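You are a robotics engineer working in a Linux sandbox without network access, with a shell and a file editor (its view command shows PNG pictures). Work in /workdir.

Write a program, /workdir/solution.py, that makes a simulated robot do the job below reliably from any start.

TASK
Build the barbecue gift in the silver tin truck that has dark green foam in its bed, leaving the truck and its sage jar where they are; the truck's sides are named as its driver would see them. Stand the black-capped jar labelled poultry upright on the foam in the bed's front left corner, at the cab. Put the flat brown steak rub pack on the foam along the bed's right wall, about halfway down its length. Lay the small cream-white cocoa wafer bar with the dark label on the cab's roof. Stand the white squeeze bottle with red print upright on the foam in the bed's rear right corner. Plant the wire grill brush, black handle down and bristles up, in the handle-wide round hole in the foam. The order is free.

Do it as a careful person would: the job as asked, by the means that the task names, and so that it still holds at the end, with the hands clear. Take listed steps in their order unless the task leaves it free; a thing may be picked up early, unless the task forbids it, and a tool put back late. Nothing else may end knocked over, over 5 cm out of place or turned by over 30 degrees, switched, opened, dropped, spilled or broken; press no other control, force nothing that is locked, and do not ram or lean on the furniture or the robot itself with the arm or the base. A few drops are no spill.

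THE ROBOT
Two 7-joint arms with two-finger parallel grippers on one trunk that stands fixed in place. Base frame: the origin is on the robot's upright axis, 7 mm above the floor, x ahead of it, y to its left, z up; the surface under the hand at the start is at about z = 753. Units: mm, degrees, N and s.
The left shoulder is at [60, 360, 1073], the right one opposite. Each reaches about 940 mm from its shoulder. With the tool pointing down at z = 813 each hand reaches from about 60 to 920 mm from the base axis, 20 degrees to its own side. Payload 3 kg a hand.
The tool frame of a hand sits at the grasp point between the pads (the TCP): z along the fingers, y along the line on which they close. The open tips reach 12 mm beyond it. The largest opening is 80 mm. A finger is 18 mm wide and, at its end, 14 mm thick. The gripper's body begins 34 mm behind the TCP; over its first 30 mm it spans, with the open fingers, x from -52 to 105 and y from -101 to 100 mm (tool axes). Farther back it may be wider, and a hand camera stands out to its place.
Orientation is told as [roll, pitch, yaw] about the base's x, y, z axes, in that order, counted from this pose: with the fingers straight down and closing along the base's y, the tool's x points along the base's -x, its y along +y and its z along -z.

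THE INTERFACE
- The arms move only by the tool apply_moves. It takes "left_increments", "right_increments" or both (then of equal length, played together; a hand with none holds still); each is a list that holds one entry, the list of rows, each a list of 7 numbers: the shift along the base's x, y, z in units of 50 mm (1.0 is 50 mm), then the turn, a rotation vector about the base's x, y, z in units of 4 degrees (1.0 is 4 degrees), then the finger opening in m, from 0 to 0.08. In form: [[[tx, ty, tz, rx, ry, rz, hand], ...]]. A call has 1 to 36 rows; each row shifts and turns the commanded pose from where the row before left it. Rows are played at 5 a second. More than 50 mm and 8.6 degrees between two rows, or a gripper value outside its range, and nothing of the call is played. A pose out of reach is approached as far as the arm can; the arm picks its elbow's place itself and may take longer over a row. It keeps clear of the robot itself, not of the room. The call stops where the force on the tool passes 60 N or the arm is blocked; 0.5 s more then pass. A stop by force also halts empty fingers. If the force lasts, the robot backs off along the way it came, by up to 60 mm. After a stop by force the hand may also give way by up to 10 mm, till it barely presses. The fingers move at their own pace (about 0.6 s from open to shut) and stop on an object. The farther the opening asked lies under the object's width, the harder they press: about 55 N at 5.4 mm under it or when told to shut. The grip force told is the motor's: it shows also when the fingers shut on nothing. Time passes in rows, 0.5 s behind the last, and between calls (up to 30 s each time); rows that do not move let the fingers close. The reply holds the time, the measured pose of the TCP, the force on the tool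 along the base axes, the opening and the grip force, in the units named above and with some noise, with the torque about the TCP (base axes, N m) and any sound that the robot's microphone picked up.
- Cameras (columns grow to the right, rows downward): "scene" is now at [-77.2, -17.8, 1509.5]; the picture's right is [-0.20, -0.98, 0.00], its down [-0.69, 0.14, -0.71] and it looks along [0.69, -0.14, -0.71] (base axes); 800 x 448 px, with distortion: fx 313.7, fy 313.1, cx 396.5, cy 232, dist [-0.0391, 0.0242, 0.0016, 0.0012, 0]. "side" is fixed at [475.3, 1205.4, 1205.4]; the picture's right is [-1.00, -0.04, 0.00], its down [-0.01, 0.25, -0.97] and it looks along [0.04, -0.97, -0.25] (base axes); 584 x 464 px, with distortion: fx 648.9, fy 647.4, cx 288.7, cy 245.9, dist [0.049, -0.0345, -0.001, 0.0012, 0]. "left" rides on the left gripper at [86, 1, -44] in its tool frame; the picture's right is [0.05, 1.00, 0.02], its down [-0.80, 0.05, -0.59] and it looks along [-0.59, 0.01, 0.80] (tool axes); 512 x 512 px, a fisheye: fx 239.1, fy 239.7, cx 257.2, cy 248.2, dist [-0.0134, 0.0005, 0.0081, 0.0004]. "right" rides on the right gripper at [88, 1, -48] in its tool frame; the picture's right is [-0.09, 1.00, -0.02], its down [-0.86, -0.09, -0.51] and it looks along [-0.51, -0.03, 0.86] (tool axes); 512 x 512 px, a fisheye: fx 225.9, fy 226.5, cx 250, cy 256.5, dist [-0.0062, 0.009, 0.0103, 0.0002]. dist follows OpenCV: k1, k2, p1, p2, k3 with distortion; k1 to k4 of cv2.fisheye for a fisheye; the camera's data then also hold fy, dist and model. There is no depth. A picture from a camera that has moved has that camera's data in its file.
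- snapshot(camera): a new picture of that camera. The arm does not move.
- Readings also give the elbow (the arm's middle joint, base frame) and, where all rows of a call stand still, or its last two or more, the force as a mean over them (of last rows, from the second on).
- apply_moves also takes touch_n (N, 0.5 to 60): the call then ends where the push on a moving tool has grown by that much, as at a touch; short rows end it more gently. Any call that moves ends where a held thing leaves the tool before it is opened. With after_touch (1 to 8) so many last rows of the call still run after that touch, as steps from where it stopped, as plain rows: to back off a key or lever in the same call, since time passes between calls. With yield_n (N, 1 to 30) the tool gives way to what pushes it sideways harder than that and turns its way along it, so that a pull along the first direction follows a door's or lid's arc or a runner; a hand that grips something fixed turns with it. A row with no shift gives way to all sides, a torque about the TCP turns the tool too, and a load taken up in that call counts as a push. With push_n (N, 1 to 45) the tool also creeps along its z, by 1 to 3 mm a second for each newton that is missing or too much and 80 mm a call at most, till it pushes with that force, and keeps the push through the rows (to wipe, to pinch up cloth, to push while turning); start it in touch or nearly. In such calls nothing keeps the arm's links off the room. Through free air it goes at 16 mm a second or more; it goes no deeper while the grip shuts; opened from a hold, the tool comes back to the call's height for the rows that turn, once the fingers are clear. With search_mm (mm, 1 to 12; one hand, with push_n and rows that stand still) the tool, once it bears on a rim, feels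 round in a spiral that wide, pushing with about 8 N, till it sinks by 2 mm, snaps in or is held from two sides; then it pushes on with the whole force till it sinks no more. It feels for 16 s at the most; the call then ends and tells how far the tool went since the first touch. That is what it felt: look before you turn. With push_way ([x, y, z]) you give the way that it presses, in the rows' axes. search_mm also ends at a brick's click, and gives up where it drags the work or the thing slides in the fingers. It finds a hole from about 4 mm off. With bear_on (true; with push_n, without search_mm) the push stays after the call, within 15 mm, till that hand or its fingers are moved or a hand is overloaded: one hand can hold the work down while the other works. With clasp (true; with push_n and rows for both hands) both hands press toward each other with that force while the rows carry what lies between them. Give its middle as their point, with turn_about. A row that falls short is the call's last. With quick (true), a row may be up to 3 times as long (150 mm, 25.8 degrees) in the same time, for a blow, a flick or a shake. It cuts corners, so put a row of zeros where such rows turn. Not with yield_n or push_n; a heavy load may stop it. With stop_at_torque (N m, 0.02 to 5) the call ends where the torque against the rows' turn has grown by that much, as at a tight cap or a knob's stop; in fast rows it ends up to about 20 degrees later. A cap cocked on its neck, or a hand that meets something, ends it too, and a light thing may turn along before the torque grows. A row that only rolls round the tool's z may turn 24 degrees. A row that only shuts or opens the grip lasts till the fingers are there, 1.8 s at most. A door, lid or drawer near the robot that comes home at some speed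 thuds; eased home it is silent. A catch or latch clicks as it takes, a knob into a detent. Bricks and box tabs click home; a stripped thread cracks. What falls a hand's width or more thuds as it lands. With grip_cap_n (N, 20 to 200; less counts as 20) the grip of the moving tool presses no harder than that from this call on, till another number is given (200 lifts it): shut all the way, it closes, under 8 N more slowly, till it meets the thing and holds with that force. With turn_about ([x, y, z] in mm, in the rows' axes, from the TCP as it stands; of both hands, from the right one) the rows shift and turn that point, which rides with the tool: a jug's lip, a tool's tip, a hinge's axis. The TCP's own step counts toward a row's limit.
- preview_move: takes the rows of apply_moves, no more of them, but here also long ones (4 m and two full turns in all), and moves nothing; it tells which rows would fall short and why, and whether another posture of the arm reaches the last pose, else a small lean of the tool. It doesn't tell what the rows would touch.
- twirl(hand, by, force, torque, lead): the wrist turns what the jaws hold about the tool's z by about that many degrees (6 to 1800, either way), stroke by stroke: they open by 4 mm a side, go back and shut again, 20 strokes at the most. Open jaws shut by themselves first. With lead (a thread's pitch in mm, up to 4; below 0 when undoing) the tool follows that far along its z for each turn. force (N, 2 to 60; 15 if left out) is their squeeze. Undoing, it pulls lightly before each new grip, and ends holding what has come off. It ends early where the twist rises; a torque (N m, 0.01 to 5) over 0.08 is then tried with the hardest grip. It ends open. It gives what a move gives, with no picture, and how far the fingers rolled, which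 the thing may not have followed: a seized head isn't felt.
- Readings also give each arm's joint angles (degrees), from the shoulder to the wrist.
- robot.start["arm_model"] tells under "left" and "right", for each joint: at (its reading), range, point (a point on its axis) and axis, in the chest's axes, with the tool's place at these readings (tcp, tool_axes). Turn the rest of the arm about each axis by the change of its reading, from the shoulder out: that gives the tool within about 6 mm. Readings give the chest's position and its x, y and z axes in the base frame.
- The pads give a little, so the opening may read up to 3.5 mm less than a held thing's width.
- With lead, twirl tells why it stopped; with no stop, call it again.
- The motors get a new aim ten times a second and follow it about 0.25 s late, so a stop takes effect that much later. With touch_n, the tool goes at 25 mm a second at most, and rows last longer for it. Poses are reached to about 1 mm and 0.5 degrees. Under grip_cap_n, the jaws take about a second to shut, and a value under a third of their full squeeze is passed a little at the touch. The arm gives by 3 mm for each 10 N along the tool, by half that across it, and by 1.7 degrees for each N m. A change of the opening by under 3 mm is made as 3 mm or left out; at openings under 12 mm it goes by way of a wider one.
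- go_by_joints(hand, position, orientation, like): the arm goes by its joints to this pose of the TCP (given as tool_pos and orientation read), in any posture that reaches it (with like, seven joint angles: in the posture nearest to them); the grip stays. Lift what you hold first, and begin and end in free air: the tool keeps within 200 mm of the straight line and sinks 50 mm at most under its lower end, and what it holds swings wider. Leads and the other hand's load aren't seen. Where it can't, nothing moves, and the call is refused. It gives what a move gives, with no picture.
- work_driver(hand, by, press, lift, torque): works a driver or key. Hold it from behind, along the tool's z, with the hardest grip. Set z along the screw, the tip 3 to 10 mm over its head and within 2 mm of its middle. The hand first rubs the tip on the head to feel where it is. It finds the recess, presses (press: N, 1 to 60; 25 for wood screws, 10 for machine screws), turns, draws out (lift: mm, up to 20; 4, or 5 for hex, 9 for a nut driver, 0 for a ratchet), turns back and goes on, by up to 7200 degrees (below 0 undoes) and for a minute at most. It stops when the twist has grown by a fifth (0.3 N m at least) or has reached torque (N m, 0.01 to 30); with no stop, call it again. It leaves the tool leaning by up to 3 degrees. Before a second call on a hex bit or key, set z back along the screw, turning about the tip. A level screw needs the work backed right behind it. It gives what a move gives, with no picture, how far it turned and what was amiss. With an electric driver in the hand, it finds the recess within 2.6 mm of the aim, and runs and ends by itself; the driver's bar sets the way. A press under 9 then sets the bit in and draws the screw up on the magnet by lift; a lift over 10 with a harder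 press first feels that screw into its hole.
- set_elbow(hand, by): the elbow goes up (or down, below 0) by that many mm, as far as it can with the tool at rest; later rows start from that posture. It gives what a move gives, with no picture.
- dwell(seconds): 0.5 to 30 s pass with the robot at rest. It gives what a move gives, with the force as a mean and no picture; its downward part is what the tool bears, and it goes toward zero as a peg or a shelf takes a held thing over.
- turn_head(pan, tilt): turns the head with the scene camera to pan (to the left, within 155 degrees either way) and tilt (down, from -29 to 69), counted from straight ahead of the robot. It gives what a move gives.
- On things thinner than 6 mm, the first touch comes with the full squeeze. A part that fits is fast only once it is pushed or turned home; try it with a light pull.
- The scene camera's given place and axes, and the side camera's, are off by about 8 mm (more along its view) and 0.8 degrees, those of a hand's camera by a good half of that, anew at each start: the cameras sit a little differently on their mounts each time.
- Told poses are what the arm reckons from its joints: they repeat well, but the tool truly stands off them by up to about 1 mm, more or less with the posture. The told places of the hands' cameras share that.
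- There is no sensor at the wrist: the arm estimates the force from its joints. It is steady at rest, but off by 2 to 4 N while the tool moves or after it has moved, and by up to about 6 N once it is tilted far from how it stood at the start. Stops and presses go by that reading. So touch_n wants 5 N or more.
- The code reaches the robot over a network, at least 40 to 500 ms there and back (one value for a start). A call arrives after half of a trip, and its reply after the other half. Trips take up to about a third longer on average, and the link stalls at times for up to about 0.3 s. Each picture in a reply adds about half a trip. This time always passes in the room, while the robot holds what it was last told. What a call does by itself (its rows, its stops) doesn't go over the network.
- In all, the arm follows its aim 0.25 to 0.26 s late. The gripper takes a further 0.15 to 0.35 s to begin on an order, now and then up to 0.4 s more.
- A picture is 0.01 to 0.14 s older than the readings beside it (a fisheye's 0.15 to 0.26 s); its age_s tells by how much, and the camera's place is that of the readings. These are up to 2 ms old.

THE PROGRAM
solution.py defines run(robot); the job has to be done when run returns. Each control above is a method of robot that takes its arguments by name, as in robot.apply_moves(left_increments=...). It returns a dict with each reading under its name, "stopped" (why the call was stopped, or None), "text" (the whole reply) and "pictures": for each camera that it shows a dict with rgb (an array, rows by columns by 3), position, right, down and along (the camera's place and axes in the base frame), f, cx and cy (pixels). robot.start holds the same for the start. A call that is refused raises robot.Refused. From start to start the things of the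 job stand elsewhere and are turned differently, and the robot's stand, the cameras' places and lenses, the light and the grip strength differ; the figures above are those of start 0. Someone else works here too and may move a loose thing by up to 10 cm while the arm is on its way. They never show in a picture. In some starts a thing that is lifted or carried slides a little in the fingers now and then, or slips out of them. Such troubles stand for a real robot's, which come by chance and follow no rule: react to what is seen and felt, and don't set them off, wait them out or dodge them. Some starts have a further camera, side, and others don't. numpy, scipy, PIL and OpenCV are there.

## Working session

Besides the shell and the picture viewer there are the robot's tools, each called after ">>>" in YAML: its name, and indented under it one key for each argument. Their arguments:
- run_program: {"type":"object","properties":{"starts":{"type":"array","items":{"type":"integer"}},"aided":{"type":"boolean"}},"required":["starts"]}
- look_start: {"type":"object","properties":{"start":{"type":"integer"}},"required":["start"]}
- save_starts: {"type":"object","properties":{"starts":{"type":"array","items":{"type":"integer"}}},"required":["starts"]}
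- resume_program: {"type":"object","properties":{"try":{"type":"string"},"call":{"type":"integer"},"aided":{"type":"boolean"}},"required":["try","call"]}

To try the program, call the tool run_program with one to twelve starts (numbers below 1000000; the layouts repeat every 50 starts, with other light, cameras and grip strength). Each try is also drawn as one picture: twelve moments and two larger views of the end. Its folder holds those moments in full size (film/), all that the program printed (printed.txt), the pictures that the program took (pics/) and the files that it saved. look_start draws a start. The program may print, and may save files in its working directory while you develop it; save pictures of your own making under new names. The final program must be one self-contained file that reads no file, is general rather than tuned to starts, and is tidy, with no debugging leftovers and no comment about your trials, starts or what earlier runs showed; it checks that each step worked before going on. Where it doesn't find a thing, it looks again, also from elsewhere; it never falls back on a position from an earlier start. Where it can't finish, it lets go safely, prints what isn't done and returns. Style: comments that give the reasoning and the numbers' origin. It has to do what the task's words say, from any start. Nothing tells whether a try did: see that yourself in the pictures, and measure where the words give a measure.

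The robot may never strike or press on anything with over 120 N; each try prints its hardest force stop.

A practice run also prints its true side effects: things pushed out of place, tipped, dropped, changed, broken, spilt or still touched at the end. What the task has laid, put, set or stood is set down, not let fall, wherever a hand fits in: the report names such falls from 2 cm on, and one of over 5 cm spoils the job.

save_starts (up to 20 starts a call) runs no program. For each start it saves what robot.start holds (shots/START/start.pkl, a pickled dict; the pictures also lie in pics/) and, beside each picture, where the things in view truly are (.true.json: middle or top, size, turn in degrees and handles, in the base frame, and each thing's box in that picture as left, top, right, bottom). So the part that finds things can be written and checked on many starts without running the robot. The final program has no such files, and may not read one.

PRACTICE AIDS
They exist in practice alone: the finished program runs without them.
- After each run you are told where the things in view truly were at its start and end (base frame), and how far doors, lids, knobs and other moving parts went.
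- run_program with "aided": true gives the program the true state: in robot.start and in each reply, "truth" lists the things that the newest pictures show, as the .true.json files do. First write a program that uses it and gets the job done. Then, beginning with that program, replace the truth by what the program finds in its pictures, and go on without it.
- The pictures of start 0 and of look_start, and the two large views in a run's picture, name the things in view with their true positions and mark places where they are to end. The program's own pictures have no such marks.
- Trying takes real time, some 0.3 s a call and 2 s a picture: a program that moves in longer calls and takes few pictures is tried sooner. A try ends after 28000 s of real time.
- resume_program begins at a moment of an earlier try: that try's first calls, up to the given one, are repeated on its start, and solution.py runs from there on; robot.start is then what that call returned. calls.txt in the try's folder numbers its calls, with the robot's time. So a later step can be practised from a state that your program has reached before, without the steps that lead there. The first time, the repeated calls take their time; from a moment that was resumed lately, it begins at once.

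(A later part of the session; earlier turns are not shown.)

```bash
cd /workdir && ls && wc -l src/*.py && cat src/a_camera.py src/b_things.py
```

```text
aided.py
base.py
build.py
cam.py
data.py
dev.py
dev_truth.py
e1.py
e2.py
e3.py
e4.py
e5.py
e6.py
e7.py
e8.py
ed.py
fake.py
fk.sh
labels.py
lg.sh
mont.py
pics
runs
shots
show.py
solution.py
src
start0
summ.py
t1.py
t10.py
t11.py
t12.py
t13.py
t14.py
t15.py
t16.py
t17.py
t18.py
t19.py
t2.py
t20.py
t21.py
t22.py
t23.py
t24.py
t25.py
t26.py
t3.py
t4.py
t5.py
t6.py
t7.py
t8.py
t9.py
v
x_drop.py
x_labels.py
x_t.py
  311 src/a_camera.py
  254 src/b_things.py
  314 src/c_sight.py
  204 src/d_arm.py
  224 src/e_plan.py
  413 src/f_job.py
 1720 total
import collections
import functools
import itertools

import cv2
import numpy as np
from scipy import ndimage, optimize
from scipy.spatial.transform import Rotation

UP = np.array([0.0, 0.0, 1.0])
TOOL_DOWN = np.diag([-1.0, 1.0, -1.0])      # the tool's axes at orientation [0, 0, 0]


# ----------------------------------------------------------------------------------------------
# Poses (4 x 4 matrices) and solids; mm and degrees throughout
# ----------------------------------------------------------------------------------------------

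def turn(axis, angle):
    return Rotation.from_euler(axis, angle, degrees=True).as_matrix()


def pose(axes=np.eye(3), place=(0, 0, 0)):
    result = np.eye(4)
    result[:3, :3], result[:3, 3] = axes, place
    return result


def nudge(six):
    """The pose made of a shift and a rotation vector."""
    return pose(Rotation.from_rotvec(six[3:], degrees=True).as_matrix(), six[:3])


def shifted(frame, by):
    return pose(frame[:3, :3], frame[:3, 3] + by)


def at_height(frame, z):
    return shifted(frame, (z - frame[2, 3]) * UP)


def turned(frame, about, yaw):
    return pose(turn("z", yaw), about) @ shifted(frame, -about)


def apply(frame, points):
    return np.asarray(points, float) @ frame[:3, :3].T + frame[:3, 3]


def inverse(frame):
    return pose(frame[:3, :3].T, -frame[:3, :3].T @ frame[:3, 3])


def unit(vectors):
    return vectors / (np.linalg.norm(vectors, axis=-1, keepdims=True) + 1e-12)


def heading(vector):
    return np.degrees(np.arctan2(vector[1], vector[0]))


def angle_between(a, b):
    return np.degrees(np.arccos(np.clip(unit(a) @ unit(b), -1, 1)))


def apart(a, b):
    """The distance and the angle between two poses."""
    angle = Rotation.from_matrix(a[:3, :3].T @ b[:3, :3]).magnitude()
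    return np.linalg.norm(a[:3, 3] - b[:3, 3]), np.degrees(angle)


def lattice(xs, ys, zs):
    return np.array(list(itertools.product(xs, ys, zs)), float)


def circle(radius, z, count):
    angles = np.linspace(0, 2 * np.pi, count, endpoint=False)
    return np.c_[radius * np.cos(angles), radius * np.sin(angles), np.full(count, z)]


def loop(points):
    """The segments of a closed line."""
    return np.stack([points, np.roll(points, -1, 0)], 1)


def leaning(towards, tilt):
    """Tool axes with the fingers tilted from straight down towards a heading.

    The camera is put on the upper side, where it is clear of the work and looks down on it.
    """
    return turn("z", towards) @ turn("y", -tilt) @ turn("z", 180) @ TOOL_DOWN


class Box:
    def __init__(self, xs, ys, zs):
        self.low, self.high = np.array([xs, ys, zs], float).T
        self.corners = lattice(xs, ys, zs)

    def distance(self, points):
        over = np.maximum(self.low - points, points - self.high)
        return np.linalg.norm(np.maximum(over, 0), axis=-1) + np.minimum(over.max(-1), 0)

    def span(self, eye, rays):
        """Where rays enter and leave it, in multiples of their length; a miss leaves before it enters."""
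        a, b = (self.low - eye) / (rays + 1e-12), (self.high - eye) / (rays + 1e-12)
        return np.minimum(a, b).max(-1), np.maximum(a, b).min(-1)

    def skin(self, pitch=14):
        points = lattice(*[np.linspace(a, b, int((b - a) / pitch) + 2) for a, b in zip(self.low, self.high)])
        return points[self.distance(points) > -0.1]


class Cylinder:
    def __init__(self, radius, zs, at=(0, 0)):
        self.radius, self.zs, self.at = radius, zs, np.array(at, float)
        self.corners = np.vstack([self.ring(z, 48) for z in zs])

    def ring(self, z, count):
        return circle(self.radius, z, count) + [*self.at, 0]

    def distance(self, points):
        out = np.linalg.norm(points[..., :2] - self.at, axis=-1) - self.radius
        over = np.maximum(self.zs[0] - points[..., 2], points[..., 2] - self.zs[1])
        return np.hypot(np.maximum(out, 0), np.maximum(over, 0)) + np.minimum(np.maximum(out, over), 0)

    def span(self, eye, rays):
        offset, flat = eye[:2] - self.at, (rays[..., :2] ** 2).sum(-1) + 1e-12
        middle = -(rays[..., :2] @ offset) / flat
        square = middle ** 2 - (offset @ offset - self.radius ** 2) / flat
        half = np.sign(square) * np.sqrt(np.abs(square))
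        a, b = ((z - eye[2]) / (rays[..., 2] + 1e-12) for z in self.zs)
        return np.maximum(middle - half, np.minimum(a, b)), np.minimum(middle + half, np.maximum(a, b))

    def skin(self, pitch=14):
        heights = np.linspace(*self.zs, int(np.ptp(self.zs) / pitch) + 2)
        return np.vstack([self.ring(z, int(6.3 * self.radius / pitch) + 3) for z in heights])


class Barrel(Cylinder):
    """A cylinder whose outline follows a bulging profile of radii and heights."""

    def __init__(self, *profile):
        super().__init__(max(profile)[0], (profile[0][1], profile[-1][1]))
        self.corners = np.vstack([circle(radius, z, 48) for radius, z in profile])


def hidden(solids, eye, points):
    """Which points have over 2 mm of a solid between them and the eye."""
    rays = points - eye
    result = np.zeros(points.shape[:-1], bool)
    for solid in solids:
        near, far = solid.span(eye, rays)
        result |= (np.minimum(far, 1) - np.maximum(near, 0)) * np.linalg.norm(rays, axis=-1) > 2
    return result


# ----------------------------------------------------------------------------------------------
# Cameras
# ----------------------------------------------------------------------------------------------

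def sample(image, pixels, how=cv2.INTER_LINEAR):
    """The image's values at a two-dimensional array of pixels; zero outside."""
    return cv2.remap(image, pixels.astype(np.float32), None, how)


class View:
    """A picture of a hand's fisheye camera, with the tool's pose when it was taken."""

    def __init__(self, picture, tool, opening, mount):
        self.rgb, self.tool, self.opening, self.mount = picture["rgb"], tool, opening, mount
        axes = Rotation.from_matrix(np.array([picture[k] for k in ("right", "down", "along")]).T)
        self.told = pose(axes.as_matrix(), picture["position"])
        self.focal = np.array([picture["f"], picture["fy"]])
        self.centre = np.array([picture["cx"], picture["cy"]])
        self.angles = np.linspace(0, 1.5, 400)
        self.radii = self.angles * np.polyval([*picture["dist"][::-1], 1], self.angles ** 2)

    @property
    def camera(self):
        return self.told @ self.mount.error

    @property
    def eye(self):
        return self.camera[:3, 3]

    def project(self, points):
        local = apply(inverse(self.camera), points)
        off_axis = np.hypot(local[..., 0], local[..., 1]) + 1e-9
        radius = np.interp(np.arctan2(off_axis, local[..., 2]), self.angles, self.radii)
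        return local[..., :2] * (radius / off_axis)[..., None] * self.focal + self.centre

    def local_rays(self, pixels):
        flat = (np.asarray(pixels, float) - self.centre) / self.focal
        angle = np.interp(np.linalg.norm(flat, axis=-1), self.radii, self.angles)[..., None]
        return np.concatenate([unit(flat) * np.sin(angle), np.cos(angle)], -1)

    def open_sight(self):
        """1 where a pixel shows the room; 0 outside the lens's circle and on the hand itself."""
        height, width = self.rgb.shape[:2]
        pixels = np.stack(np.meshgrid(np.arange(0.5, width, 2), np.arange(0.5, height, 2)), -1)
        camera = inverse(self.tool) @ self.camera
        hand = [Box((-20, 20), (-110, 110), (-110, -33))]
        for side in (-1, 1):
            for ys, zs in (((-1.5, 15.5), (-11, 13)), ((6, 22), (-17, -7)), ((8, 28), (-36, -15))):
                hand.append(Box((-11, 11), sorted(side * (self.opening / 2 + y) for y in ys), zs))
        own = hidden(hand, camera[:3, 3], apply(camera, 300 * self.local_rays(pixels)))
        radius = np.linalg.norm(pixels - self.centre, axis=-1)
        rim = np.percentile(radius[cv2.blur(self.rgb, (5, 5))[::2, ::2, 1] > 40], 99.7)
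        return cv2.resize((~own & (radius < rim - 6)).astype(np.float32), (width, height))

    def white(self):
        """The table's colour: it fills most of the brighter part of every picture."""
        pixels = cv2.blur(self.rgb, (3, 3))[self.open_sight > 0.5][::7].astype(np.float32)
        light = pixels[pixels.sum(1) >= np.percentile(pixels.sum(1), 45)]
        unclipped = light[light.max(1) < 248]
        return np.median(unclipped if len(unclipped) > 300 else light, 0)

    def shades(self):
        """The picture for finding edges. The root evens out the contrast of dark and light ones."""
        return np.sqrt(cv2.GaussianBlur(self.rgb / self.white, (0, 0), 0.7) + 0.03)

    def kinds(self):
        """Masks of the kinds of surface that tell the things apart.

        Brightness counts against the table nearby and hue as log ratios against its white, so that
        neither the light nor a camera's cast matters. The table's hue stays within about 0.15.
        """
        colour = cv2.GaussianBlur(self.rgb / self.white, (0, 0), 1.0)
        grey = colour.mean(2)
        nearby = cv2.morphologyEx(cv2.blur(grey, (7, 7)), cv2.MORPH_CLOSE, np.ones((81, 81)))
        light = grey / np.clip(cv2.blur(nearby, (31, 31)), 0.7, None)
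        red, green, blue = np.moveaxis(np.log(colour + 0.05), 2, 0)
        warm, yellow = red - green, green - blue
        tint = np.hypot(warm, yellow)
        grain = cv2.blur(np.abs(grey - cv2.GaussianBlur(grey, (0, 0), 2.5)), (7, 7))
        masks = {
            "table": (light > 0.62) & (tint < 0.2),
            "dark": (light < 0.48) & (tint < 0.3),
            "tin": (light < 0.8) & (tint < 0.2),
            "teal": (light < 0.66) & (warm < -0.17) & (np.abs(yellow) < 0.22),
            # By degrees, since the pack's gloss pales its brown when it is seen at a slant.
            "brown": np.clip((warm + yellow - 0.05) / 0.12, 0, 1) * (
                (light < 0.85) & (tint < 0.55) & (np.minimum(warm, yellow) > 0.3 * np.maximum(warm, yellow))),
            "wiry": (grain > 0.025) & (tint < 0.2),
            "gaudy": tint > 0.3,
        }
        return {name: mask * self.open_sight for name, mask in masks.items()}

    def edge_ways(self):
        """For each of 8 directions, where a sharp edge across it lies within 2 pixels."""
        grey = cv2.GaussianBlur(self.shades.mean(2), (0, 0), 1.0)
        dx, dy = cv2.Sobel(grey, -1, 1, 0) / 8, cv2.Sobel(grey, -1, 0, 1) / 8
        slope, way = np.hypot(dx, dy), np.arctan2(dy, dx)
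        sharp = (slope > 0.005) & (slope > 1.25 * cv2.blur(slope, (9, 9)))      # shadows are soft
        return np.array([cv2.dilate((sharp & (np.abs(np.cos(way - k * np.pi / 8)) > 0.96)).astype(np.uint8),
                                    np.ones((3, 3))) for k in range(8)])

    def features(self):
        grey = (255 * (cv2.cvtColor(self.rgb, cv2.COLOR_RGB2GRAY) / 255) ** 0.7).astype(np.uint8)
        keys, descriptors = cv2.SIFT_create(contrastThreshold=0.015).detectAndCompute(grey, None)
        # OpenCV's SIFT doubles the picture first, which shifts its points by a quarter pixel.
        return self.local_rays(np.array([key.pt for key in keys]) - 0.25), descriptors


class Mount:
    """How a hand's camera truly sits, as a correction to its told pose."""
    error = np.eye(4)


def calibrate(views):
    """Finds the mounts' errors: those under which the rays to one spot from two pictures meet."""
    pairs = []
    for (i, a), (j, b) in itertools.combinations(enumerate(views), 2):
        if np.linalg.norm(a.eye - b.eye) > 30:
            pairs += [(i, j, a.features[0][best.queryIdx], b.features[0][best.trainIdx])
                      for best, second in cv2.BFMatcher().knnMatch(a.features[1], b.features[1], k=2)
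                      if best.distance < 0.8 * second.distance]
    first, second, ray_a, ray_b = (np.array(column) for column in zip(*pairs))
    told = np.array([view.told for view in views])
    mounts = list(dict.fromkeys(view.mount for view in views))
    owner = [mounts.index(view.mount) for view in views]

    def misses(unknowns):
        sixes = unknowns.reshape(-1, 6)
        cameras = told @ np.array([nudge(six) for six in sixes[owner] + sixes[len(mounts):]])
        a = np.einsum("nij,nj->ni", cameras[first, :3, :3], ray_a)
        b = np.einsum("nij,nj->ni", cameras[second, :3, :3], ray_b)
        base = cameras[second, :3, 3] - cameras[first, :3, 3]
        normal = np.cross(a, b)
        size = (normal ** 2).sum(1) + 1e-12
        far = np.array([(np.cross(base, ray) * normal).sum(1) / size for ray in (b, a)])
        slant = np.hypot(*[np.linalg.norm(np.cross(base, ray), axis=1) for ray in (a, b)])
        return (base * normal).sum(1) / slant * views[0].focal[0], far.min(0) > 110

    # A mount is off by some 5 mm (more along its view) and half a degree, a told pose by a tenth of that.
    spread = np.r_[np.tile([5, 5, 9, 0.5, 0.5, 0.5], len(mounts)),
                   np.tile([0.4, 0.4, 0.4, 0.05, 0.05, 0.05], len(views))]
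    unknowns = np.zeros(len(spread))
    for gate in (12, 4, 2, 1.2):        # pixels
        miss, beyond_hand = misses(unknowns)
        keep = beyond_hand & (np.abs(miss) < gate)
        unknowns = optimize.least_squares(
            lambda x: np.r_[np.arctan(misses(x)[0][keep] * 2 / gate) * gate / 2, 0.5 * x / spread],
            unknowns, x_scale=spread, max_nfev=6).x
    for mount, six in zip(mounts, unknowns.reshape(-1, 6)):
        mount.error = nudge(six)
from a_camera import *
# ----------------------------------------------------------------------------------------------
# The things. Each has its own frame: z up as it is to stand, the origin in the middle of its foot.
# All sizes are measured on the things themselves.
# ----------------------------------------------------------------------------------------------

FOAM, RIM, ROOF = 48, 66, 121       # the truck's levels over the table


def grips(height, tilts, short=0.0):
    """Tool poses in a thing's frame: closing along its y, `short` before its axis."""
    return [pose(leaning(0, tilt), (-short, 0, height)) for tilt in tilts]


def lying(half_thickness):
    """The pose of a thing that lies on its +x side."""
    return pose(turn("y", 90), (0, 0, half_thickness))


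def rectangle(xs, ys, z):
    return loop(lattice(xs, ys, [z])[[0, 1, 3, 2]])


def dotted(segments, pitch=2.5):
    """Pairs of a point and a direction along segments."""
    dots = []
    for start, end in np.asarray(segments, float):
        count = max(1, round(np.linalg.norm(end - start) / pitch))
        dots += [(start + (k + 0.5) / count * (end - start), unit(end - start)) for k in range(count)]
    return np.array(dots)


class Setback(Exception):
    """A step did not work out; the caller looks again and tries anew."""


class Thing:
    name = ""
    solids = []             # its shape, for keeping clear of it
    outlined = 1            # so many of the solids have the very outline that pictures show
    lines = None            # sharp lines to go by where the outline is faint
    is_round = False
    is_dark = True          # darker than the table, so its outline is known to be light outside
    middle = (0, 0, 0)
    rests = [pose()]        # the ways in which it may rest on the table, the usual one first
    marks = {}              # kind of surface (its main one first): points where it shows
    around = None           # points just outside it
    rough = None            # lines, one of which runs over a pattern that the thing's other end lacks
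    least_merit = 0.35      # about midway between what it earns in pictures and what other things do
    width = 0               # between the fingers
    play = 14               # how much wider they open to let go
    squeeze = 200           # the grip's cap, in N
    grips = []              # the best first
    goal = pose()           # in the truck's frame ...
    recess = 0              # ... so deep under the foam's top

    def __init__(self, where=None):
        self.pose = where
        self.placed = False     # it has been put in the truck ...
        self.confirmed = False  # ... and seen there afterwards
        self.astray = False     # it may be anywhere near its pose
        self.false_alarms = 0   # how often it was missed and then found where it had been

    @property
    def place(self):
        return apply(self.pose, self.middle)

    @property
    def gape(self):
        """The opening with which the fingers come for it."""
        return min(80, self.width + 36)

    def doubt(self):
        """A picture doesn't show it at its pose. After two false alarms, that side just shows it badly."""
        if self.false_alarms < 2:
            self.astray = True
            raise Setback(f"the {self.name} isn't where it was")

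    def has_heading(self, where):
        return not self.is_round or where[2, 2] < 0.9

    def distance(self, points):
        local = apply(inverse(self.pose), points)
        return np.min([solid.distance(local) for solid in self.solids], 0)

    def contains(self, points):
        local = apply(inverse(self.pose), points)
        return any(solid.distance(local).min() < -5 for solid in self.solids[:self.outlined])

    def hides(self, eye, points):
        return hidden(self.solids[:self.outlined], *(apply(inverse(self.pose), p) for p in (eye, points)))

    def skin(self):
        return np.vstack([solid.skin() for solid in self.solids])

    def spins(self):
        """The turns about its own z that make no difference to a grip."""
        return [pose(turn("z", angle)) for angle in range(0, 360, 15 if self.is_round else 180)]

    def edges(self, eye):
        """Points on the edges that a picture from the eye shows, each with the edge's direction."""
        if self.lines is None:
            return self.outline(eye)
        dots = dotted(self.lines)
        return dots[~hidden(self.solids, eye, dots[:, 0] + 2 * UP)]

    def outline(self, eye):
        solids = self.solids[:self.outlined]
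        parts = []
        for solid in solids:
            ahead = unit(solid.corners.mean(0) - eye)
            across = unit(np.cross(ahead, np.eye(3)[np.abs(ahead).argmin()]))
            flat = (solid.corners - eye) @ np.array([across, np.cross(ahead, across), ahead]).T
            hull = cv2.convexHull((1000 * flat[:, :2] / flat[:, 2:]).astype(np.float32), returnPoints=False)
            dots = dotted(loop(solid.corners[hull[:, 0]]))
            parts.append(dots[~hidden([s for s in solids if s is not solid], eye, dots[:, 0])])
        return np.vstack(parts)

    def halo(self, eye):
        """Points 5 mm outside its outline."""
        dots = self.outline(eye)
        return dots[:, 0] + 5 * unit(np.cross(dots[:, 1], dots[:, 0] - eye))


class Truck(Thing):
    """The origin is under the round hole; x points to the cab and y to the driver's left."""
    name = "truck"
    solids = [Box((-112, 172), (-109, 57), (0, FOAM - 1)),                              # fenders and foam
              Box((61, 113), (-82, 30), (0, ROOF)), Box((113, 165), (-80, 28), (0, 85)),        # cab, hood
              Box((-108, 61), (-90, -82), (0, 62)), Box((-108, 61), (-95, -90), (0, RIM)),      # right wall
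              Box((-109, -107), (-82, 30), (0, 64)),                                    # tailgate
              Box((-108, 61), (29, 43), (0, 64)), Box((-108, 36), (24, 48), (0, 79)),   # left wall, tufts
              Cylinder(22, (FOAM, 147), (-83, 2))]                                      # the sage jar
    outlined = len(solids)
    lines = np.vstack([
        rectangle((61.3, 112.8), (-82, 30.6), ROOF - 0.6),
        [[(-104, y, z), (56, y, z)] for y, z in ((-82.1, 61.6), (-95.4, RIM))],         # the flared right rim
        [[(40, y, z), (58, y, z)] for y, z in ((29.2, 62.5), (42.7, RIM))],             # the left one
        [[(-108.2, -78, 64), (-108.2, 20, 64)]],                                        # the tailgate
        rectangle((-17.2, 23.1), (-48.1, -40), FOAM), [[(-26.2, 0, FOAM), (-26.2, 16, FOAM)]],  # slots
        loop(circle(12.4, FOAM - 0.4, 40))])                             # the round hole
    is_dark = False
    middle = (0, -26, FOAM)
    marks = {"dark": np.vstack([lattice((-95, -50, 0, 50), (-70, -40, -10), [56]), [[-83, 2, 136]] * 3]),
             "tin": np.vstack([lattice((72, 102), (-70, -26, 18), [112]), lattice([140], (-50, 0), [56])])}
    around = np.vstack([lattice([-130], (-70, -26, 18), [56]), lattice((-90, -20, 50), [-115], [56]),
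                        lattice((-90, -30), [-80], [112]), lattice([87], (-105, 55), [112])])
    least_merit = 0.45
    touched = False         # since its pose was last taken


class Bar(Thing):
    name = "cocoa wafer bar"
    solids = [Box((-30, 30), (-12, 12), (2, 11)), Box((-42.5, 42.5), (-14, 14), (6, 7))]
    outlined = 2
    lines = np.vstack([                                                                 # the label and its emblem
        loop(np.array([(-13, -10, 12), (28, -10, 12), (36, -11, 7.5), (36, 11, 7.5), (28, 10, 12), (-9, 10, 12)])),
        loop(np.array([(-33, -8, 9), (-21, -7, 12), (-21, 7, 12), (-33, 8, 9)]))])
    is_dark = False
    middle = (0, 0, 6)
    marks = {"teal": np.vstack([lattice((-26, -6, 12, 31), (-5, 5), [11]), lattice((-6, 31), [0], [11])])}
    around = np.vstack([lattice((-26, 0, 30), (-19, 19), [11]), lattice((-43, 45), (-5, 5), [9])])
    least_merit = 0.47
    width = 28
    play = 10
    squeeze = 20
    grips = grips(16.5, (15, 25, 35))
    goal = pose(turn("z", -90), (88, -28, ROOF))


class Pack(Thing):
    name = "steak rub pack"
    solids = [Box((-6, 6), (-20, 20), (0, 85)), Box((-1.5, 1.5), (-20, 20), (80, 96))]
    outlined = 2
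    middle = (0, 0, 48)
    ON_EDGE = pose(turn("xz", (90, 90)), (-44, 0, 20))      # on a long edge, its length along x
    rests = [pose(), lying(6), ON_EDGE]
    marks = {"brown": np.vstack([lattice([0], (-14, 0, 14), (44, 60, 76, 88)), lattice([0], (-17, 17), [20])])}
    around = np.vstack([lattice((-18, 18), (-9, 9), [76]), lattice([0], (-29, 29), (20, 76)),
                        lattice([0], (-10, 10), (-10, 112))])
    rough = [[(x, -14, z), (x, 14, z)] for x, z in ((-3, 3), (-3, 4.5))]       # speckles; the seal is plain
    squeeze = 20
    SPOT = (-12, -72, FOAM)     # 4 mm from the wall, which would catch it if it tipped

    @property
    def is_on_edge(self):
        """Then it is taken by its faces, and goes along the wall as it is."""
        return abs(self.pose[2, 1]) > 0.7

    @property
    def width(self):
        return 12 if self.is_on_edge else 40

    @property
    def grips(self):
        if self.is_on_edge:
            return [inverse(self.ON_EDGE) @ pose(turn("z", yaw)) @ grip
                    for grip in grips(35, (10, 25)) for yaw in (0, 180)]
        return grips(77, (25, 32, 40, 15)) + grips(76, (52, 62, 75, 88), 11)

    @property
    def goal(self):
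        if self.is_on_edge:
            return shifted(self.ON_EDGE, (0, *self.SPOT[1:]))       # so its end leaves room for the bottle
        return pose(turn("z", -90), self.SPOT)


class Jar(Thing):
    name = "poultry jar"
    solids = [Cylinder(22, (79, 98)), Cylinder(21, (1, 74))]
    outlined = 2
    is_round = True
    middle = (0, 0, 50)
    rests = [pose(), lying(21.5)]
    marks = {"dark": np.vstack([circle(15, 88, 8), [[0, 0, 88], [0, 0, 12]]])}
    around = np.vstack([circle(32, 88, 8), circle(34, 44, 4), [[0, 0, 120]]])
    width = 44
    grips = grips(88, (20, 30)) + grips(96, (20, 30, 40)) + grips(89, (70, 80))
    goal = pose(place=(37.5, 1.8, 43))
    recess = 5


class Bottle(Thing):
    name = "squeeze bottle"
    solids = [Cylinder(26.5, (2, 153)), Cylinder(19, (158, 180)), Cylinder(4.5, (180, 216))]
    outlined = 3
    is_round = True
    is_dark = False
    middle = (0, 0, 80)
    rests = [pose(), lying(26.5)]
    least_merit = 0.48
    width = 53
    squeeze = 30
    grips = grips(140, (78, 86, 72), 2)       # with less tilt the camera would come to the nozzle
    goal = pose(place=(-77.8, -51.5, 45))
    recess = 3


class Brush(Thing):
    name = "grill brush"
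    solids = [Barrel((11.3, 0), (13, 88), (11.8, 134)), Barrel((13, 134), (13, 157), (10, 160)),
              Box((-3, 3), (-28, 28), (160, 260)), Box((-12, 12), (-80, 80), (260, 350))]
    outlined = 2
    is_round = True
    middle = (0, 0, 80)
    rests = [lying(13)]
    marks = {"dark": lattice([0], (-5, 5), np.linspace(8, 152, 7)), "wiry": lattice([0], (-10, 10), (305, 325))}
    around = np.vstack([lattice([0], (-22, 22), (20, 80, 140)), lattice([0], (-7, 7), (-12, 176))])
    rough = [[(0, 6 * side, 170), (0, 18.5 * side, 232)] for side in (-1, 1)]      # the twisted stem
    least_merit = 0.4
    width = 26
    grips = grips(149, (80, 85, 76), 3)       # with less tilt its upper end would hide its foot from the camera
    goal = pose(place=(0, 0, 17))
    recess = 31
```

```bash
cd /workdir && cat src/c_sight.py
```

```text
from b_things import *
# ----------------------------------------------------------------------------------------------
# Finding things
# ----------------------------------------------------------------------------------------------

NEAREST, FARTHEST = 200, 1050       # what is nearer lies beside the trunk, what is farther is out of reach


def edges_near(view, thing, where, reach, screens, light_outside):
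    """Pairs points of the thing's outline with the strongest edge within `reach` pixels of each.

    Gives the points (in the thing's frame), the outline's normals, the edges' pixels and weights.
    """
    dots = thing.edges(apply(inverse(where), view.eye))
    points = apply(where, dots[:, 0])
    pixels = view.project(points)
    shown = sample(view.open_sight, pixels[None])[0] > 0.99
    for screen in screens:
        shown &= ~screen.hides(view.eye, points)
    along = view.project(apply(where, dots[:, 0] + dots[:, 1])) - pixels
    scale = np.linalg.norm(along, axis=1)       # pixels to a mm of outline
    along = unit(along)
    normal = np.c_[along[:, 1], -along[:, 0]]
    steps = np.arange(-reach - 1, reach + 1.1, 0.5)
    across = pixels[:, None] + steps[:, None] * normal[:, None]
    profile = np.mean([sample(view.shades, across + k * along[:, None]) for k in (-1.5, 0, 1.5)], 0)
    slope = np.gradient(profile, 0.5, axis=1)
    strength = ndimage.gaussian_filter1d(np.sqrt((slope ** 2).mean(2)), 1.0, axis=1)
    if light_outside:
        strength *= np.where(slope.sum(2) > 0, 1, 0.2)
    before, here, after = strength[:, :-2], strength[:, 1:-1], strength[:, 2:]
    peaks = here * (here >= before) * (here > after) * (sample(view.open_sight, across)[:, 1:-1] > 0.99)
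    best = np.arange(len(dots)), np.argmax(np.sqrt(peaks) * np.exp(-0.7 * (steps[1:-1] / reach) ** 2), 1)
    bend = np.minimum(before[best] - 2 * here[best] + after[best], -1e-9)
    offset = steps[1:-1][best[1]] + np.clip(0.25 * (before[best] - after[best]) / bend, -0.25, 0.25)
    # The grain's slopes stay under about 0.004; one of 0.015 is an edge beyond doubt.
    sure = np.clip((peaks[best] - 0.004) / 0.011, 0, 1)
    columns = dots[:, 0], normal, pixels + offset[:, None] * normal, sure, np.minimum(scale, 1.5)
    return [column[shown] for column in columns]


def fit(thing, where, views, spread, screens=(), pivot=None, reaches=(7, 5, 3, 2, 2), on_table=True):
    """Moves a pose till the thing's outline lies on the pictures' edges.

    `spread` is how far it may shift along and turn about the axes of `pivot` (by default the
    base's, at the thing's middle). Gives the pose and the share of the outline that has an edge.
    """
    pivot = pose(place=apply(where, thing.middle)) if pivot is None else pivot
    spread, start, change = np.array(spread, float), inverse(pivot) @ where, np.zeros(6)
    for reach in reaches:
        found = [edges_near(view, thing, where, reach, screens, on_table and thing.is_dark) for view in views]
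        sure, length = (np.concatenate([columns[k] for columns in found]) for k in (3, 4))
        if length.sum() < 12:
            return where, 0.0

        def misses(x):
            trial = pivot @ nudge(x * spread) @ start
            return np.concatenate([((view.project(apply(trial, points)) - edges) * normals).sum(1)
                                   for view, (points, normals, edges, _, _) in zip(views, found)])

        miss = misses(change)
        effect = np.array([misses(change + 0.01 * step) - miss for step in np.eye(6)]).T / 0.01
        for _ in range(6):
            weight = sure * length / (1 + (3 * miss / reach) ** 2) ** 2
            step = -np.linalg.solve((effect.T * weight) @ effect + np.eye(6), (effect.T * weight) @ miss + change)
            change, miss = change + step, miss + effect @ step
        where = pivot @ nudge(change * spread) @ start
    return where, float((np.sqrt(sure) * length * (np.abs(miss) < 1.3)).sum() / length.sum())


def likeness(thing, where, views, screens=()):
    """How far the pictures show the thing's colour inside its outline and another just outside."""
    if not thing.marks:
        return 1.0
    kind, marks = next(iter(thing.marks.items()))
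    sums = np.zeros((2, 2))
    for view in views:
        eye = apply(inverse(where), view.eye)
        for row, points in zip(sums, (apply(where, marks), apply(where, thing.halo(eye)))):
            pixels = view.project(points)[None]
            shown = sample(view.open_sight, pixels)[0] / (eye @ eye)        # near pictures count most
            for screen in screens:
                shown *= ~screen.hides(view.eye, points)
            row += (shown * sample(view.kinds[kind], pixels)[0]).sum(), shown.sum()
    inside, outside = sums[:, 0] / (sums[:, 1] + 1e-9)
    return float(inside * (1 - outside) ** 2)


def roughness(thing, where, views):
    """How much the brightness flickers all along one of the thing's rough lines."""
    if not thing.rough or where[2, 2] > 0.9:
        return 1.0
    points = apply(where, [np.linspace(start, end, 48) for start, end in thing.rough])
    flicker, count = 0, 1e-9
    for view in views:
        pixels = view.project(points)
        grey = sample(view.shades, pixels).mean(2)
        shown = ndimage.minimum_filter1d(sample(view.open_sight, pixels), 9) / ((points - view.eye) ** 2).sum(2)
        flicker += np.minimum(np.abs(grey - ndimage.gaussian_filter1d(grey, 3)), 0.03) * shown
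        count += shown
    return np.percentile(ndimage.uniform_filter1d(flicker / count, 5), 20, axis=1).max()


def judge(thing, guess, views, screens):
    """Fits a guess along the table. Gives its merit, from 0 to 1, and the pose."""
    is_truck = isinstance(thing, Truck)     # it tells the table's height, and its ends swing far
    spread = 10, 10, 10 * (is_truck and len(views) > 3), 0, 0, 10 * thing.has_heading(guess)
    where, edged = fit(thing, guess, views, spread, screens, reaches=(12, 9) * is_truck + (7, 5, 3, 2, 2))
    inner = apply(where, np.vstack([thing.middle, *thing.marks.values()]))
    if any(other.contains(inner) for other in screens if not (other.placed or thing.placed)):
        return 0.0, where                   # two things can't be in one place
    return edged * np.sqrt(likeness(thing, where, views, screens)), where


def fit_in_hand(thing, hold, view):
    """How a thing sits in the fingers. It can only slide along the pads and turn between them.

    Gives the share of its outline that has an edge, and its pose in the tool's frame.
    """
    trials = []
    for tilt, drop in itertools.product(range(-16, 17, 2), (-9, -4.5, 0, 4.5)):
        guess = view.tool @ pose(turn("y", tilt)) @ hold @ pose(place=drop * UP)
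        where, edged = fit(thing, guess, [view], (2, 0.5, 2, 0.5, 2, 0.5), pivot=view.tool, reaches=(9, 5, 3, 2),
                           on_table=False)
        eye = apply(inverse(where), view.eye)
        around = thing.halo(eye)
        pixels = view.project(apply(where, around[~hidden(thing.solids[:2], eye, 3 * around - 2 * eye)]))[None]
        bare = sample(view.kinds["table"], pixels).sum() / (sample(view.open_sight, pixels).sum() + 20)
        trials.append((edged * np.sqrt(bare), inverse(view.tool) @ where))
    edged, found = max(trials, key=merit_of)
    # The camera looks along it, and so can't tell how far it has slid lengthwise; the touch will.
    return edged, found @ pose(place=(inverse(found) - inverse(hold))[2, 3] * UP)


class Survey:
    """What several pictures agree on, level by level over the table."""
    PITCH = 4.0

    def __init__(self, views, table, middle=(580, 30), half=(520, 720)):
        self.views, self.table = views, table
        axes = [np.arange(m - h, m + h, self.PITCH) for m, h in zip(middle, half)]
        self.grid = np.stack(np.meshgrid(*axes, [table], indexing="ij"), -1)[:, :, 0]
        self.levels = {}

    def level(self, height):
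        """For each kind of surface, the share of the pictures that show it at each point."""
        height = self.PITCH * round(height / self.PITCH)
        if height not in self.levels:
            count, sums = 0, {}
            for view in self.views:
                pixels = view.project(self.grid + height * UP)
                count = count + sample(view.open_sight, pixels)
                for kind, mask in view.kinds.items():
                    sums[kind] = sums.get(kind, 0) + sample(mask, pixels)
            self.levels[height] = {kind: total / (count + 0.5) for kind, total in sums.items()}
        return self.levels[height]

    def score_marks(self, thing, attitude):
        """How well the thing's marks fit at each point of the grid."""
        def shares(kind, points):
            return [np.roll(self.level(z)[kind], (round(-x / self.PITCH), round(-y / self.PITCH)), (0, 1))
                    for x, y, z in apply(attitude, points) if z > 0]

        main, *others = (np.mean(shares(kind, points), 0) for kind, points in thing.marks.items())
        around = thing.around
        if attitude[2, 2] < 0.9:        # a point just over a lying thing has it behind in every picture
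            around = around[np.abs((around - thing.middle) @ attitude[2, :3]) < 10]
        # Something larger of the same colour shows it at one of the points around, at least.
        score = np.maximum(0, main - 0.7 * np.max(shares(next(iter(thing.marks)), around), 0))
        return score * np.prod(others, 0) * np.mean(shares("table", around), 0)

    def score_flanks(self, thing, attitude):
        """For a cylinder of the table's own colour: how much of its two flanks shows as an edge."""
        body = thing.solids[0]
        axis = apply(attitude, lattice([0], [0], np.linspace(body.zs[0] + 12, body.zs[1] - 8, 6)))
        inside = self.level(axis[3, 2])
        likely = np.maximum(inside["table"], inside["tin"]) - inside["dark"] > 0.35
        centres = self.grid[likely][:, None] + axis
        hits, count = 0, 0
        for view in self.views:
            across = body.radius * unit(np.cross(centres[:, :1] - view.eye, attitude[:3, 2]))
            for flank in (centres + across, centres - across):
                pixels = view.project(flank)
                run = pixels[:, -1] - pixels[:, 0]
                way = np.round(np.arctan2(run[:, 0], -run[:, 1]) * 8 / np.pi).astype(int) % 8
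                columns, rows = np.moveaxis(np.clip(np.round(pixels).astype(int), 0, min(view.rgb.shape[:2]) - 1), 2, 0)
                weight = view.open_sight[rows, columns] * np.minimum(1, np.linalg.norm(run, axis=1) / 50)[:, None]
                hits = hits + (view.edge_ways[way[:, None], rows, columns] * weight).sum(1)
                count = count + weight.sum(1)
        score = np.zeros(likely.shape, np.float32)
        score[likely] = hits / (count + 8)
        return score

    def guesses(self, thing, rest, count, allowed):
        """The likeliest poses of a thing that rests in a given way, at least 30 mm apart."""
        rest = shifted(rest, apply(rest, thing.middle) * [-1, -1, 0])
        yaws = np.arange(0, 360, 5) if thing.has_heading(rest) else [0]
        attitudes = [pose(turn("z", yaw)) @ rest for yaw in yaws]
        scores = np.array([(self.score_marks if thing.marks else self.score_flanks)(thing, a) for a in attitudes])
        scores = ndimage.uniform_filter(scores, (3, 1, 1), mode="wrap")
        best = cv2.GaussianBlur(scores.max(0), (0, 0), 0.6) * allowed
        for _ in range(count):
            at = np.unravel_index(best.argmax(), best.shape)
            if best[at] > 0:
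                yield shifted(attitudes[scores[:, at[0], at[1]].argmax()], self.grid[at])
            best[np.linalg.norm(self.grid - self.grid[at], axis=-1) < 30] = 0

    def sightings(self, thing, screens, rests, reach=np.inf, count=4):
        """Pairs of merit and pose for all within `reach` of the middle that looks like the thing."""
        def judged(guess, yaw=0):
            merit, where = judge(thing, turned(guess, apply(guess, thing.middle), yaw), self.views, screens)
            # A few glimpses may match by chance.
            seen = sum(sample(view.open_sight, view.project(apply(where, skin))[None]).mean() for view in self.views)
            return merit * min(1, seen / min(3, 0.7 * len(self.views))), where

        skin = thing.skin()
        allowed = np.linalg.norm(self.grid - self.grid.mean((0, 1)), axis=-1) < reach
        allowed &= (self.grid[..., 0] > NEAREST) & (np.linalg.norm(self.grid[..., :2], axis=-1) < FARTHEST)
        guesses = [guess for rest in rests for guess in self.guesses(thing, rest, count, allowed)]
        found = []
        for best in sorted(map(judged, guesses), key=merit_of, reverse=True):
            if best[0] < 0.6 * thing.least_merit or any(
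                    np.linalg.norm(apply(best[1] - other, thing.middle)) < 40 for _, other in found):
                continue
            if thing.has_heading(best[1]):      # the marks tell a turn only roughly ...
                best = max([best] + [judged(best[1], yaw) for yaw in (-20, -8, 8, 20)], key=merit_of)
                best = max(best, judged(best[1], 180),      # ... and may mistake one end for the other
                           key=lambda way: way[0] ** 4 * roughness(thing, way[1], self.views))
            found.append(best)
        return sorted((entry for entry in found if entry[0] > thing.least_merit), key=merit_of, reverse=True)


def merit_of(sighting):
    return sighting[0]


class Clutter:
    """The other things on the table, which are colourful: the space that is so in most pictures."""
    CELL = 2 * Survey.PITCH

    def __init__(self, survey, things):
        heights = np.arange(0, 130, self.CELL)
        cells = survey.grid[::2, ::2, None] + heights[:, None] * UP
        full = np.dstack([survey.level(z)["gaudy"][::2, ::2] > 0.66 for z in heights])
        full = np.logical_and.accumulate(full, axis=2)          # nothing floats
        bare = cv2.medianBlur(survey.level(0)["table"], 5)[::2, ::2] > 0.45
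        for thing in things:
            full &= thing.distance(cells) > 14
        self.ground = cells[:, :, 0]
        self.elbow_room = ndimage.distance_transform_edt(np.pad(bare, 1), self.CELL)[1:-1, 1:-1]
        self.gaps = ndimage.distance_transform_edt(~np.pad(full, ((0, 0), (0, 0), (0, 22))), self.CELL)

    def distance(self, points):
        return ndimage.map_coordinates(self.gaps, self.cells_at(points), order=1, mode="nearest")

    def room_at(self, points):
        """How far the bare table reaches round the spot under each point."""
        return ndimage.map_coordinates(self.elbow_room, self.cells_at(points)[:2], order=1)

    def cells_at(self, points):
        return np.moveaxis((points - self.ground[0, 0]) / self.CELL, -1, 0)


# The lines of print on a jar's label: height on the jar, size of the small letters, length and blackness.
COMMON_PRINT = [(55.5, 3, 28, 0.8), (23.5, 3, 19, 0.9)]     # the brand and three leaves
LABELS = {"Poultry Seasoning": [(43.5, 4, 23, 1), (35.5, 4, 32, 1)],
          "Garlic Powder": [(43, 5, 26, 1), (32, 5, 32, 1)],
          "Smoked Paprika": [(43.5, 5, 32, 1), (33, 5, 32, 1)]}


def unrolled(jar, view, bearings, heights):
    """The brightness of the jar's side, laid flat, and how squarely each spot of it is seen."""
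    angle, height = np.meshgrid(np.radians(bearings), heights)
    outward = np.dstack([np.cos(angle), np.sin(angle), 0 * angle])
    points = jar.pose[:3, 3] + 21.2 * outward + height[..., None] * UP
    pixels = view.project(points)
    facing = (unit(view.eye - points) * outward).sum(2) * sample(view.open_sight, pixels)
    return sample(view.rgb / view.white, pixels, cv2.INTER_CUBIC).mean(2), facing


def label_bearing(jar, views):
    """Where the white label, 115 degrees of the dark jar's round, most likely faces."""
    bearings = np.arange(0, 360, 3)
    light, count = 0.4 * 0.01, 0.01     # a side that no picture shows counts as middling grey
    for view in views:
        grey, facing = unrolled(jar, view, bearings, np.arange(22, 62, 4))
        weight = np.maximum(0, facing - 0.25) * (300 / np.linalg.norm(view.eye - jar.place)) ** 2
        light, count = light + (np.minimum(grey, 0.6) * weight).mean(0), count + weight.mean(0)
    return bearings[ndimage.uniform_filter1d(light / count, 115 // 3, mode="wrap").argmax()]


def reads_poultry(jar, view):
    """How much better the label's print matches "Poultry Seasoning" than the other jars' names.

    Single letters blur, but the lines' lengths and spacing tell the names apart: the right one
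    gives about 0.1 and a wrong one about -0.2. Where no label is legible, it gives 0.
    """
    pitch = 0.5
    seen_from = heading(view.eye - jar.place)
    grey, _ = unrolled(jar, view, seen_from + np.degrees(np.arange(-34, 34, pitch) / 21.2), np.arange(8, 72, pitch))
    grey = cv2.GaussianBlur(grey, (0, 0), 1)
    paper = cv2.morphologyEx(grey, cv2.MORPH_CLOSE, np.ones((19, 5)))
    ink = cv2.GaussianBlur(1 - grey / (paper + 0.01), (0, 0), 3, sigmaY=1).astype(np.float32)
    matches = {}
    for name, lines in LABELS.items():
        for stretch, slant in itertools.product((0.94, 1, 1.06), (-0.06, 0, 0.06)):     # the jar's place is a little off
            along, up = np.meshgrid(np.arange(-19, 19.1, pitch), np.arange(20, 60, pitch))
            up = 40 + (up - 40) * stretch + slant * along
            layout = sum(density * (np.abs(along) < length / 2) * (np.abs(up - z) < size / 2)
                         for z, size, length, density in [*lines, *COMMON_PRINT])
            layout = cv2.GaussianBlur(layout.astype(np.float32), (0, 0), 3, sigmaY=2)
            matches[name] = max(matches.get(name, 0), cv2.matchTemplate(ink, layout, cv2.TM_CCOEFF_NORMED).max())
    is_legible = max(matches.values()) > 0.72
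    return is_legible * (matches.pop("Poultry Seasoning") - max(matches.values()))
```

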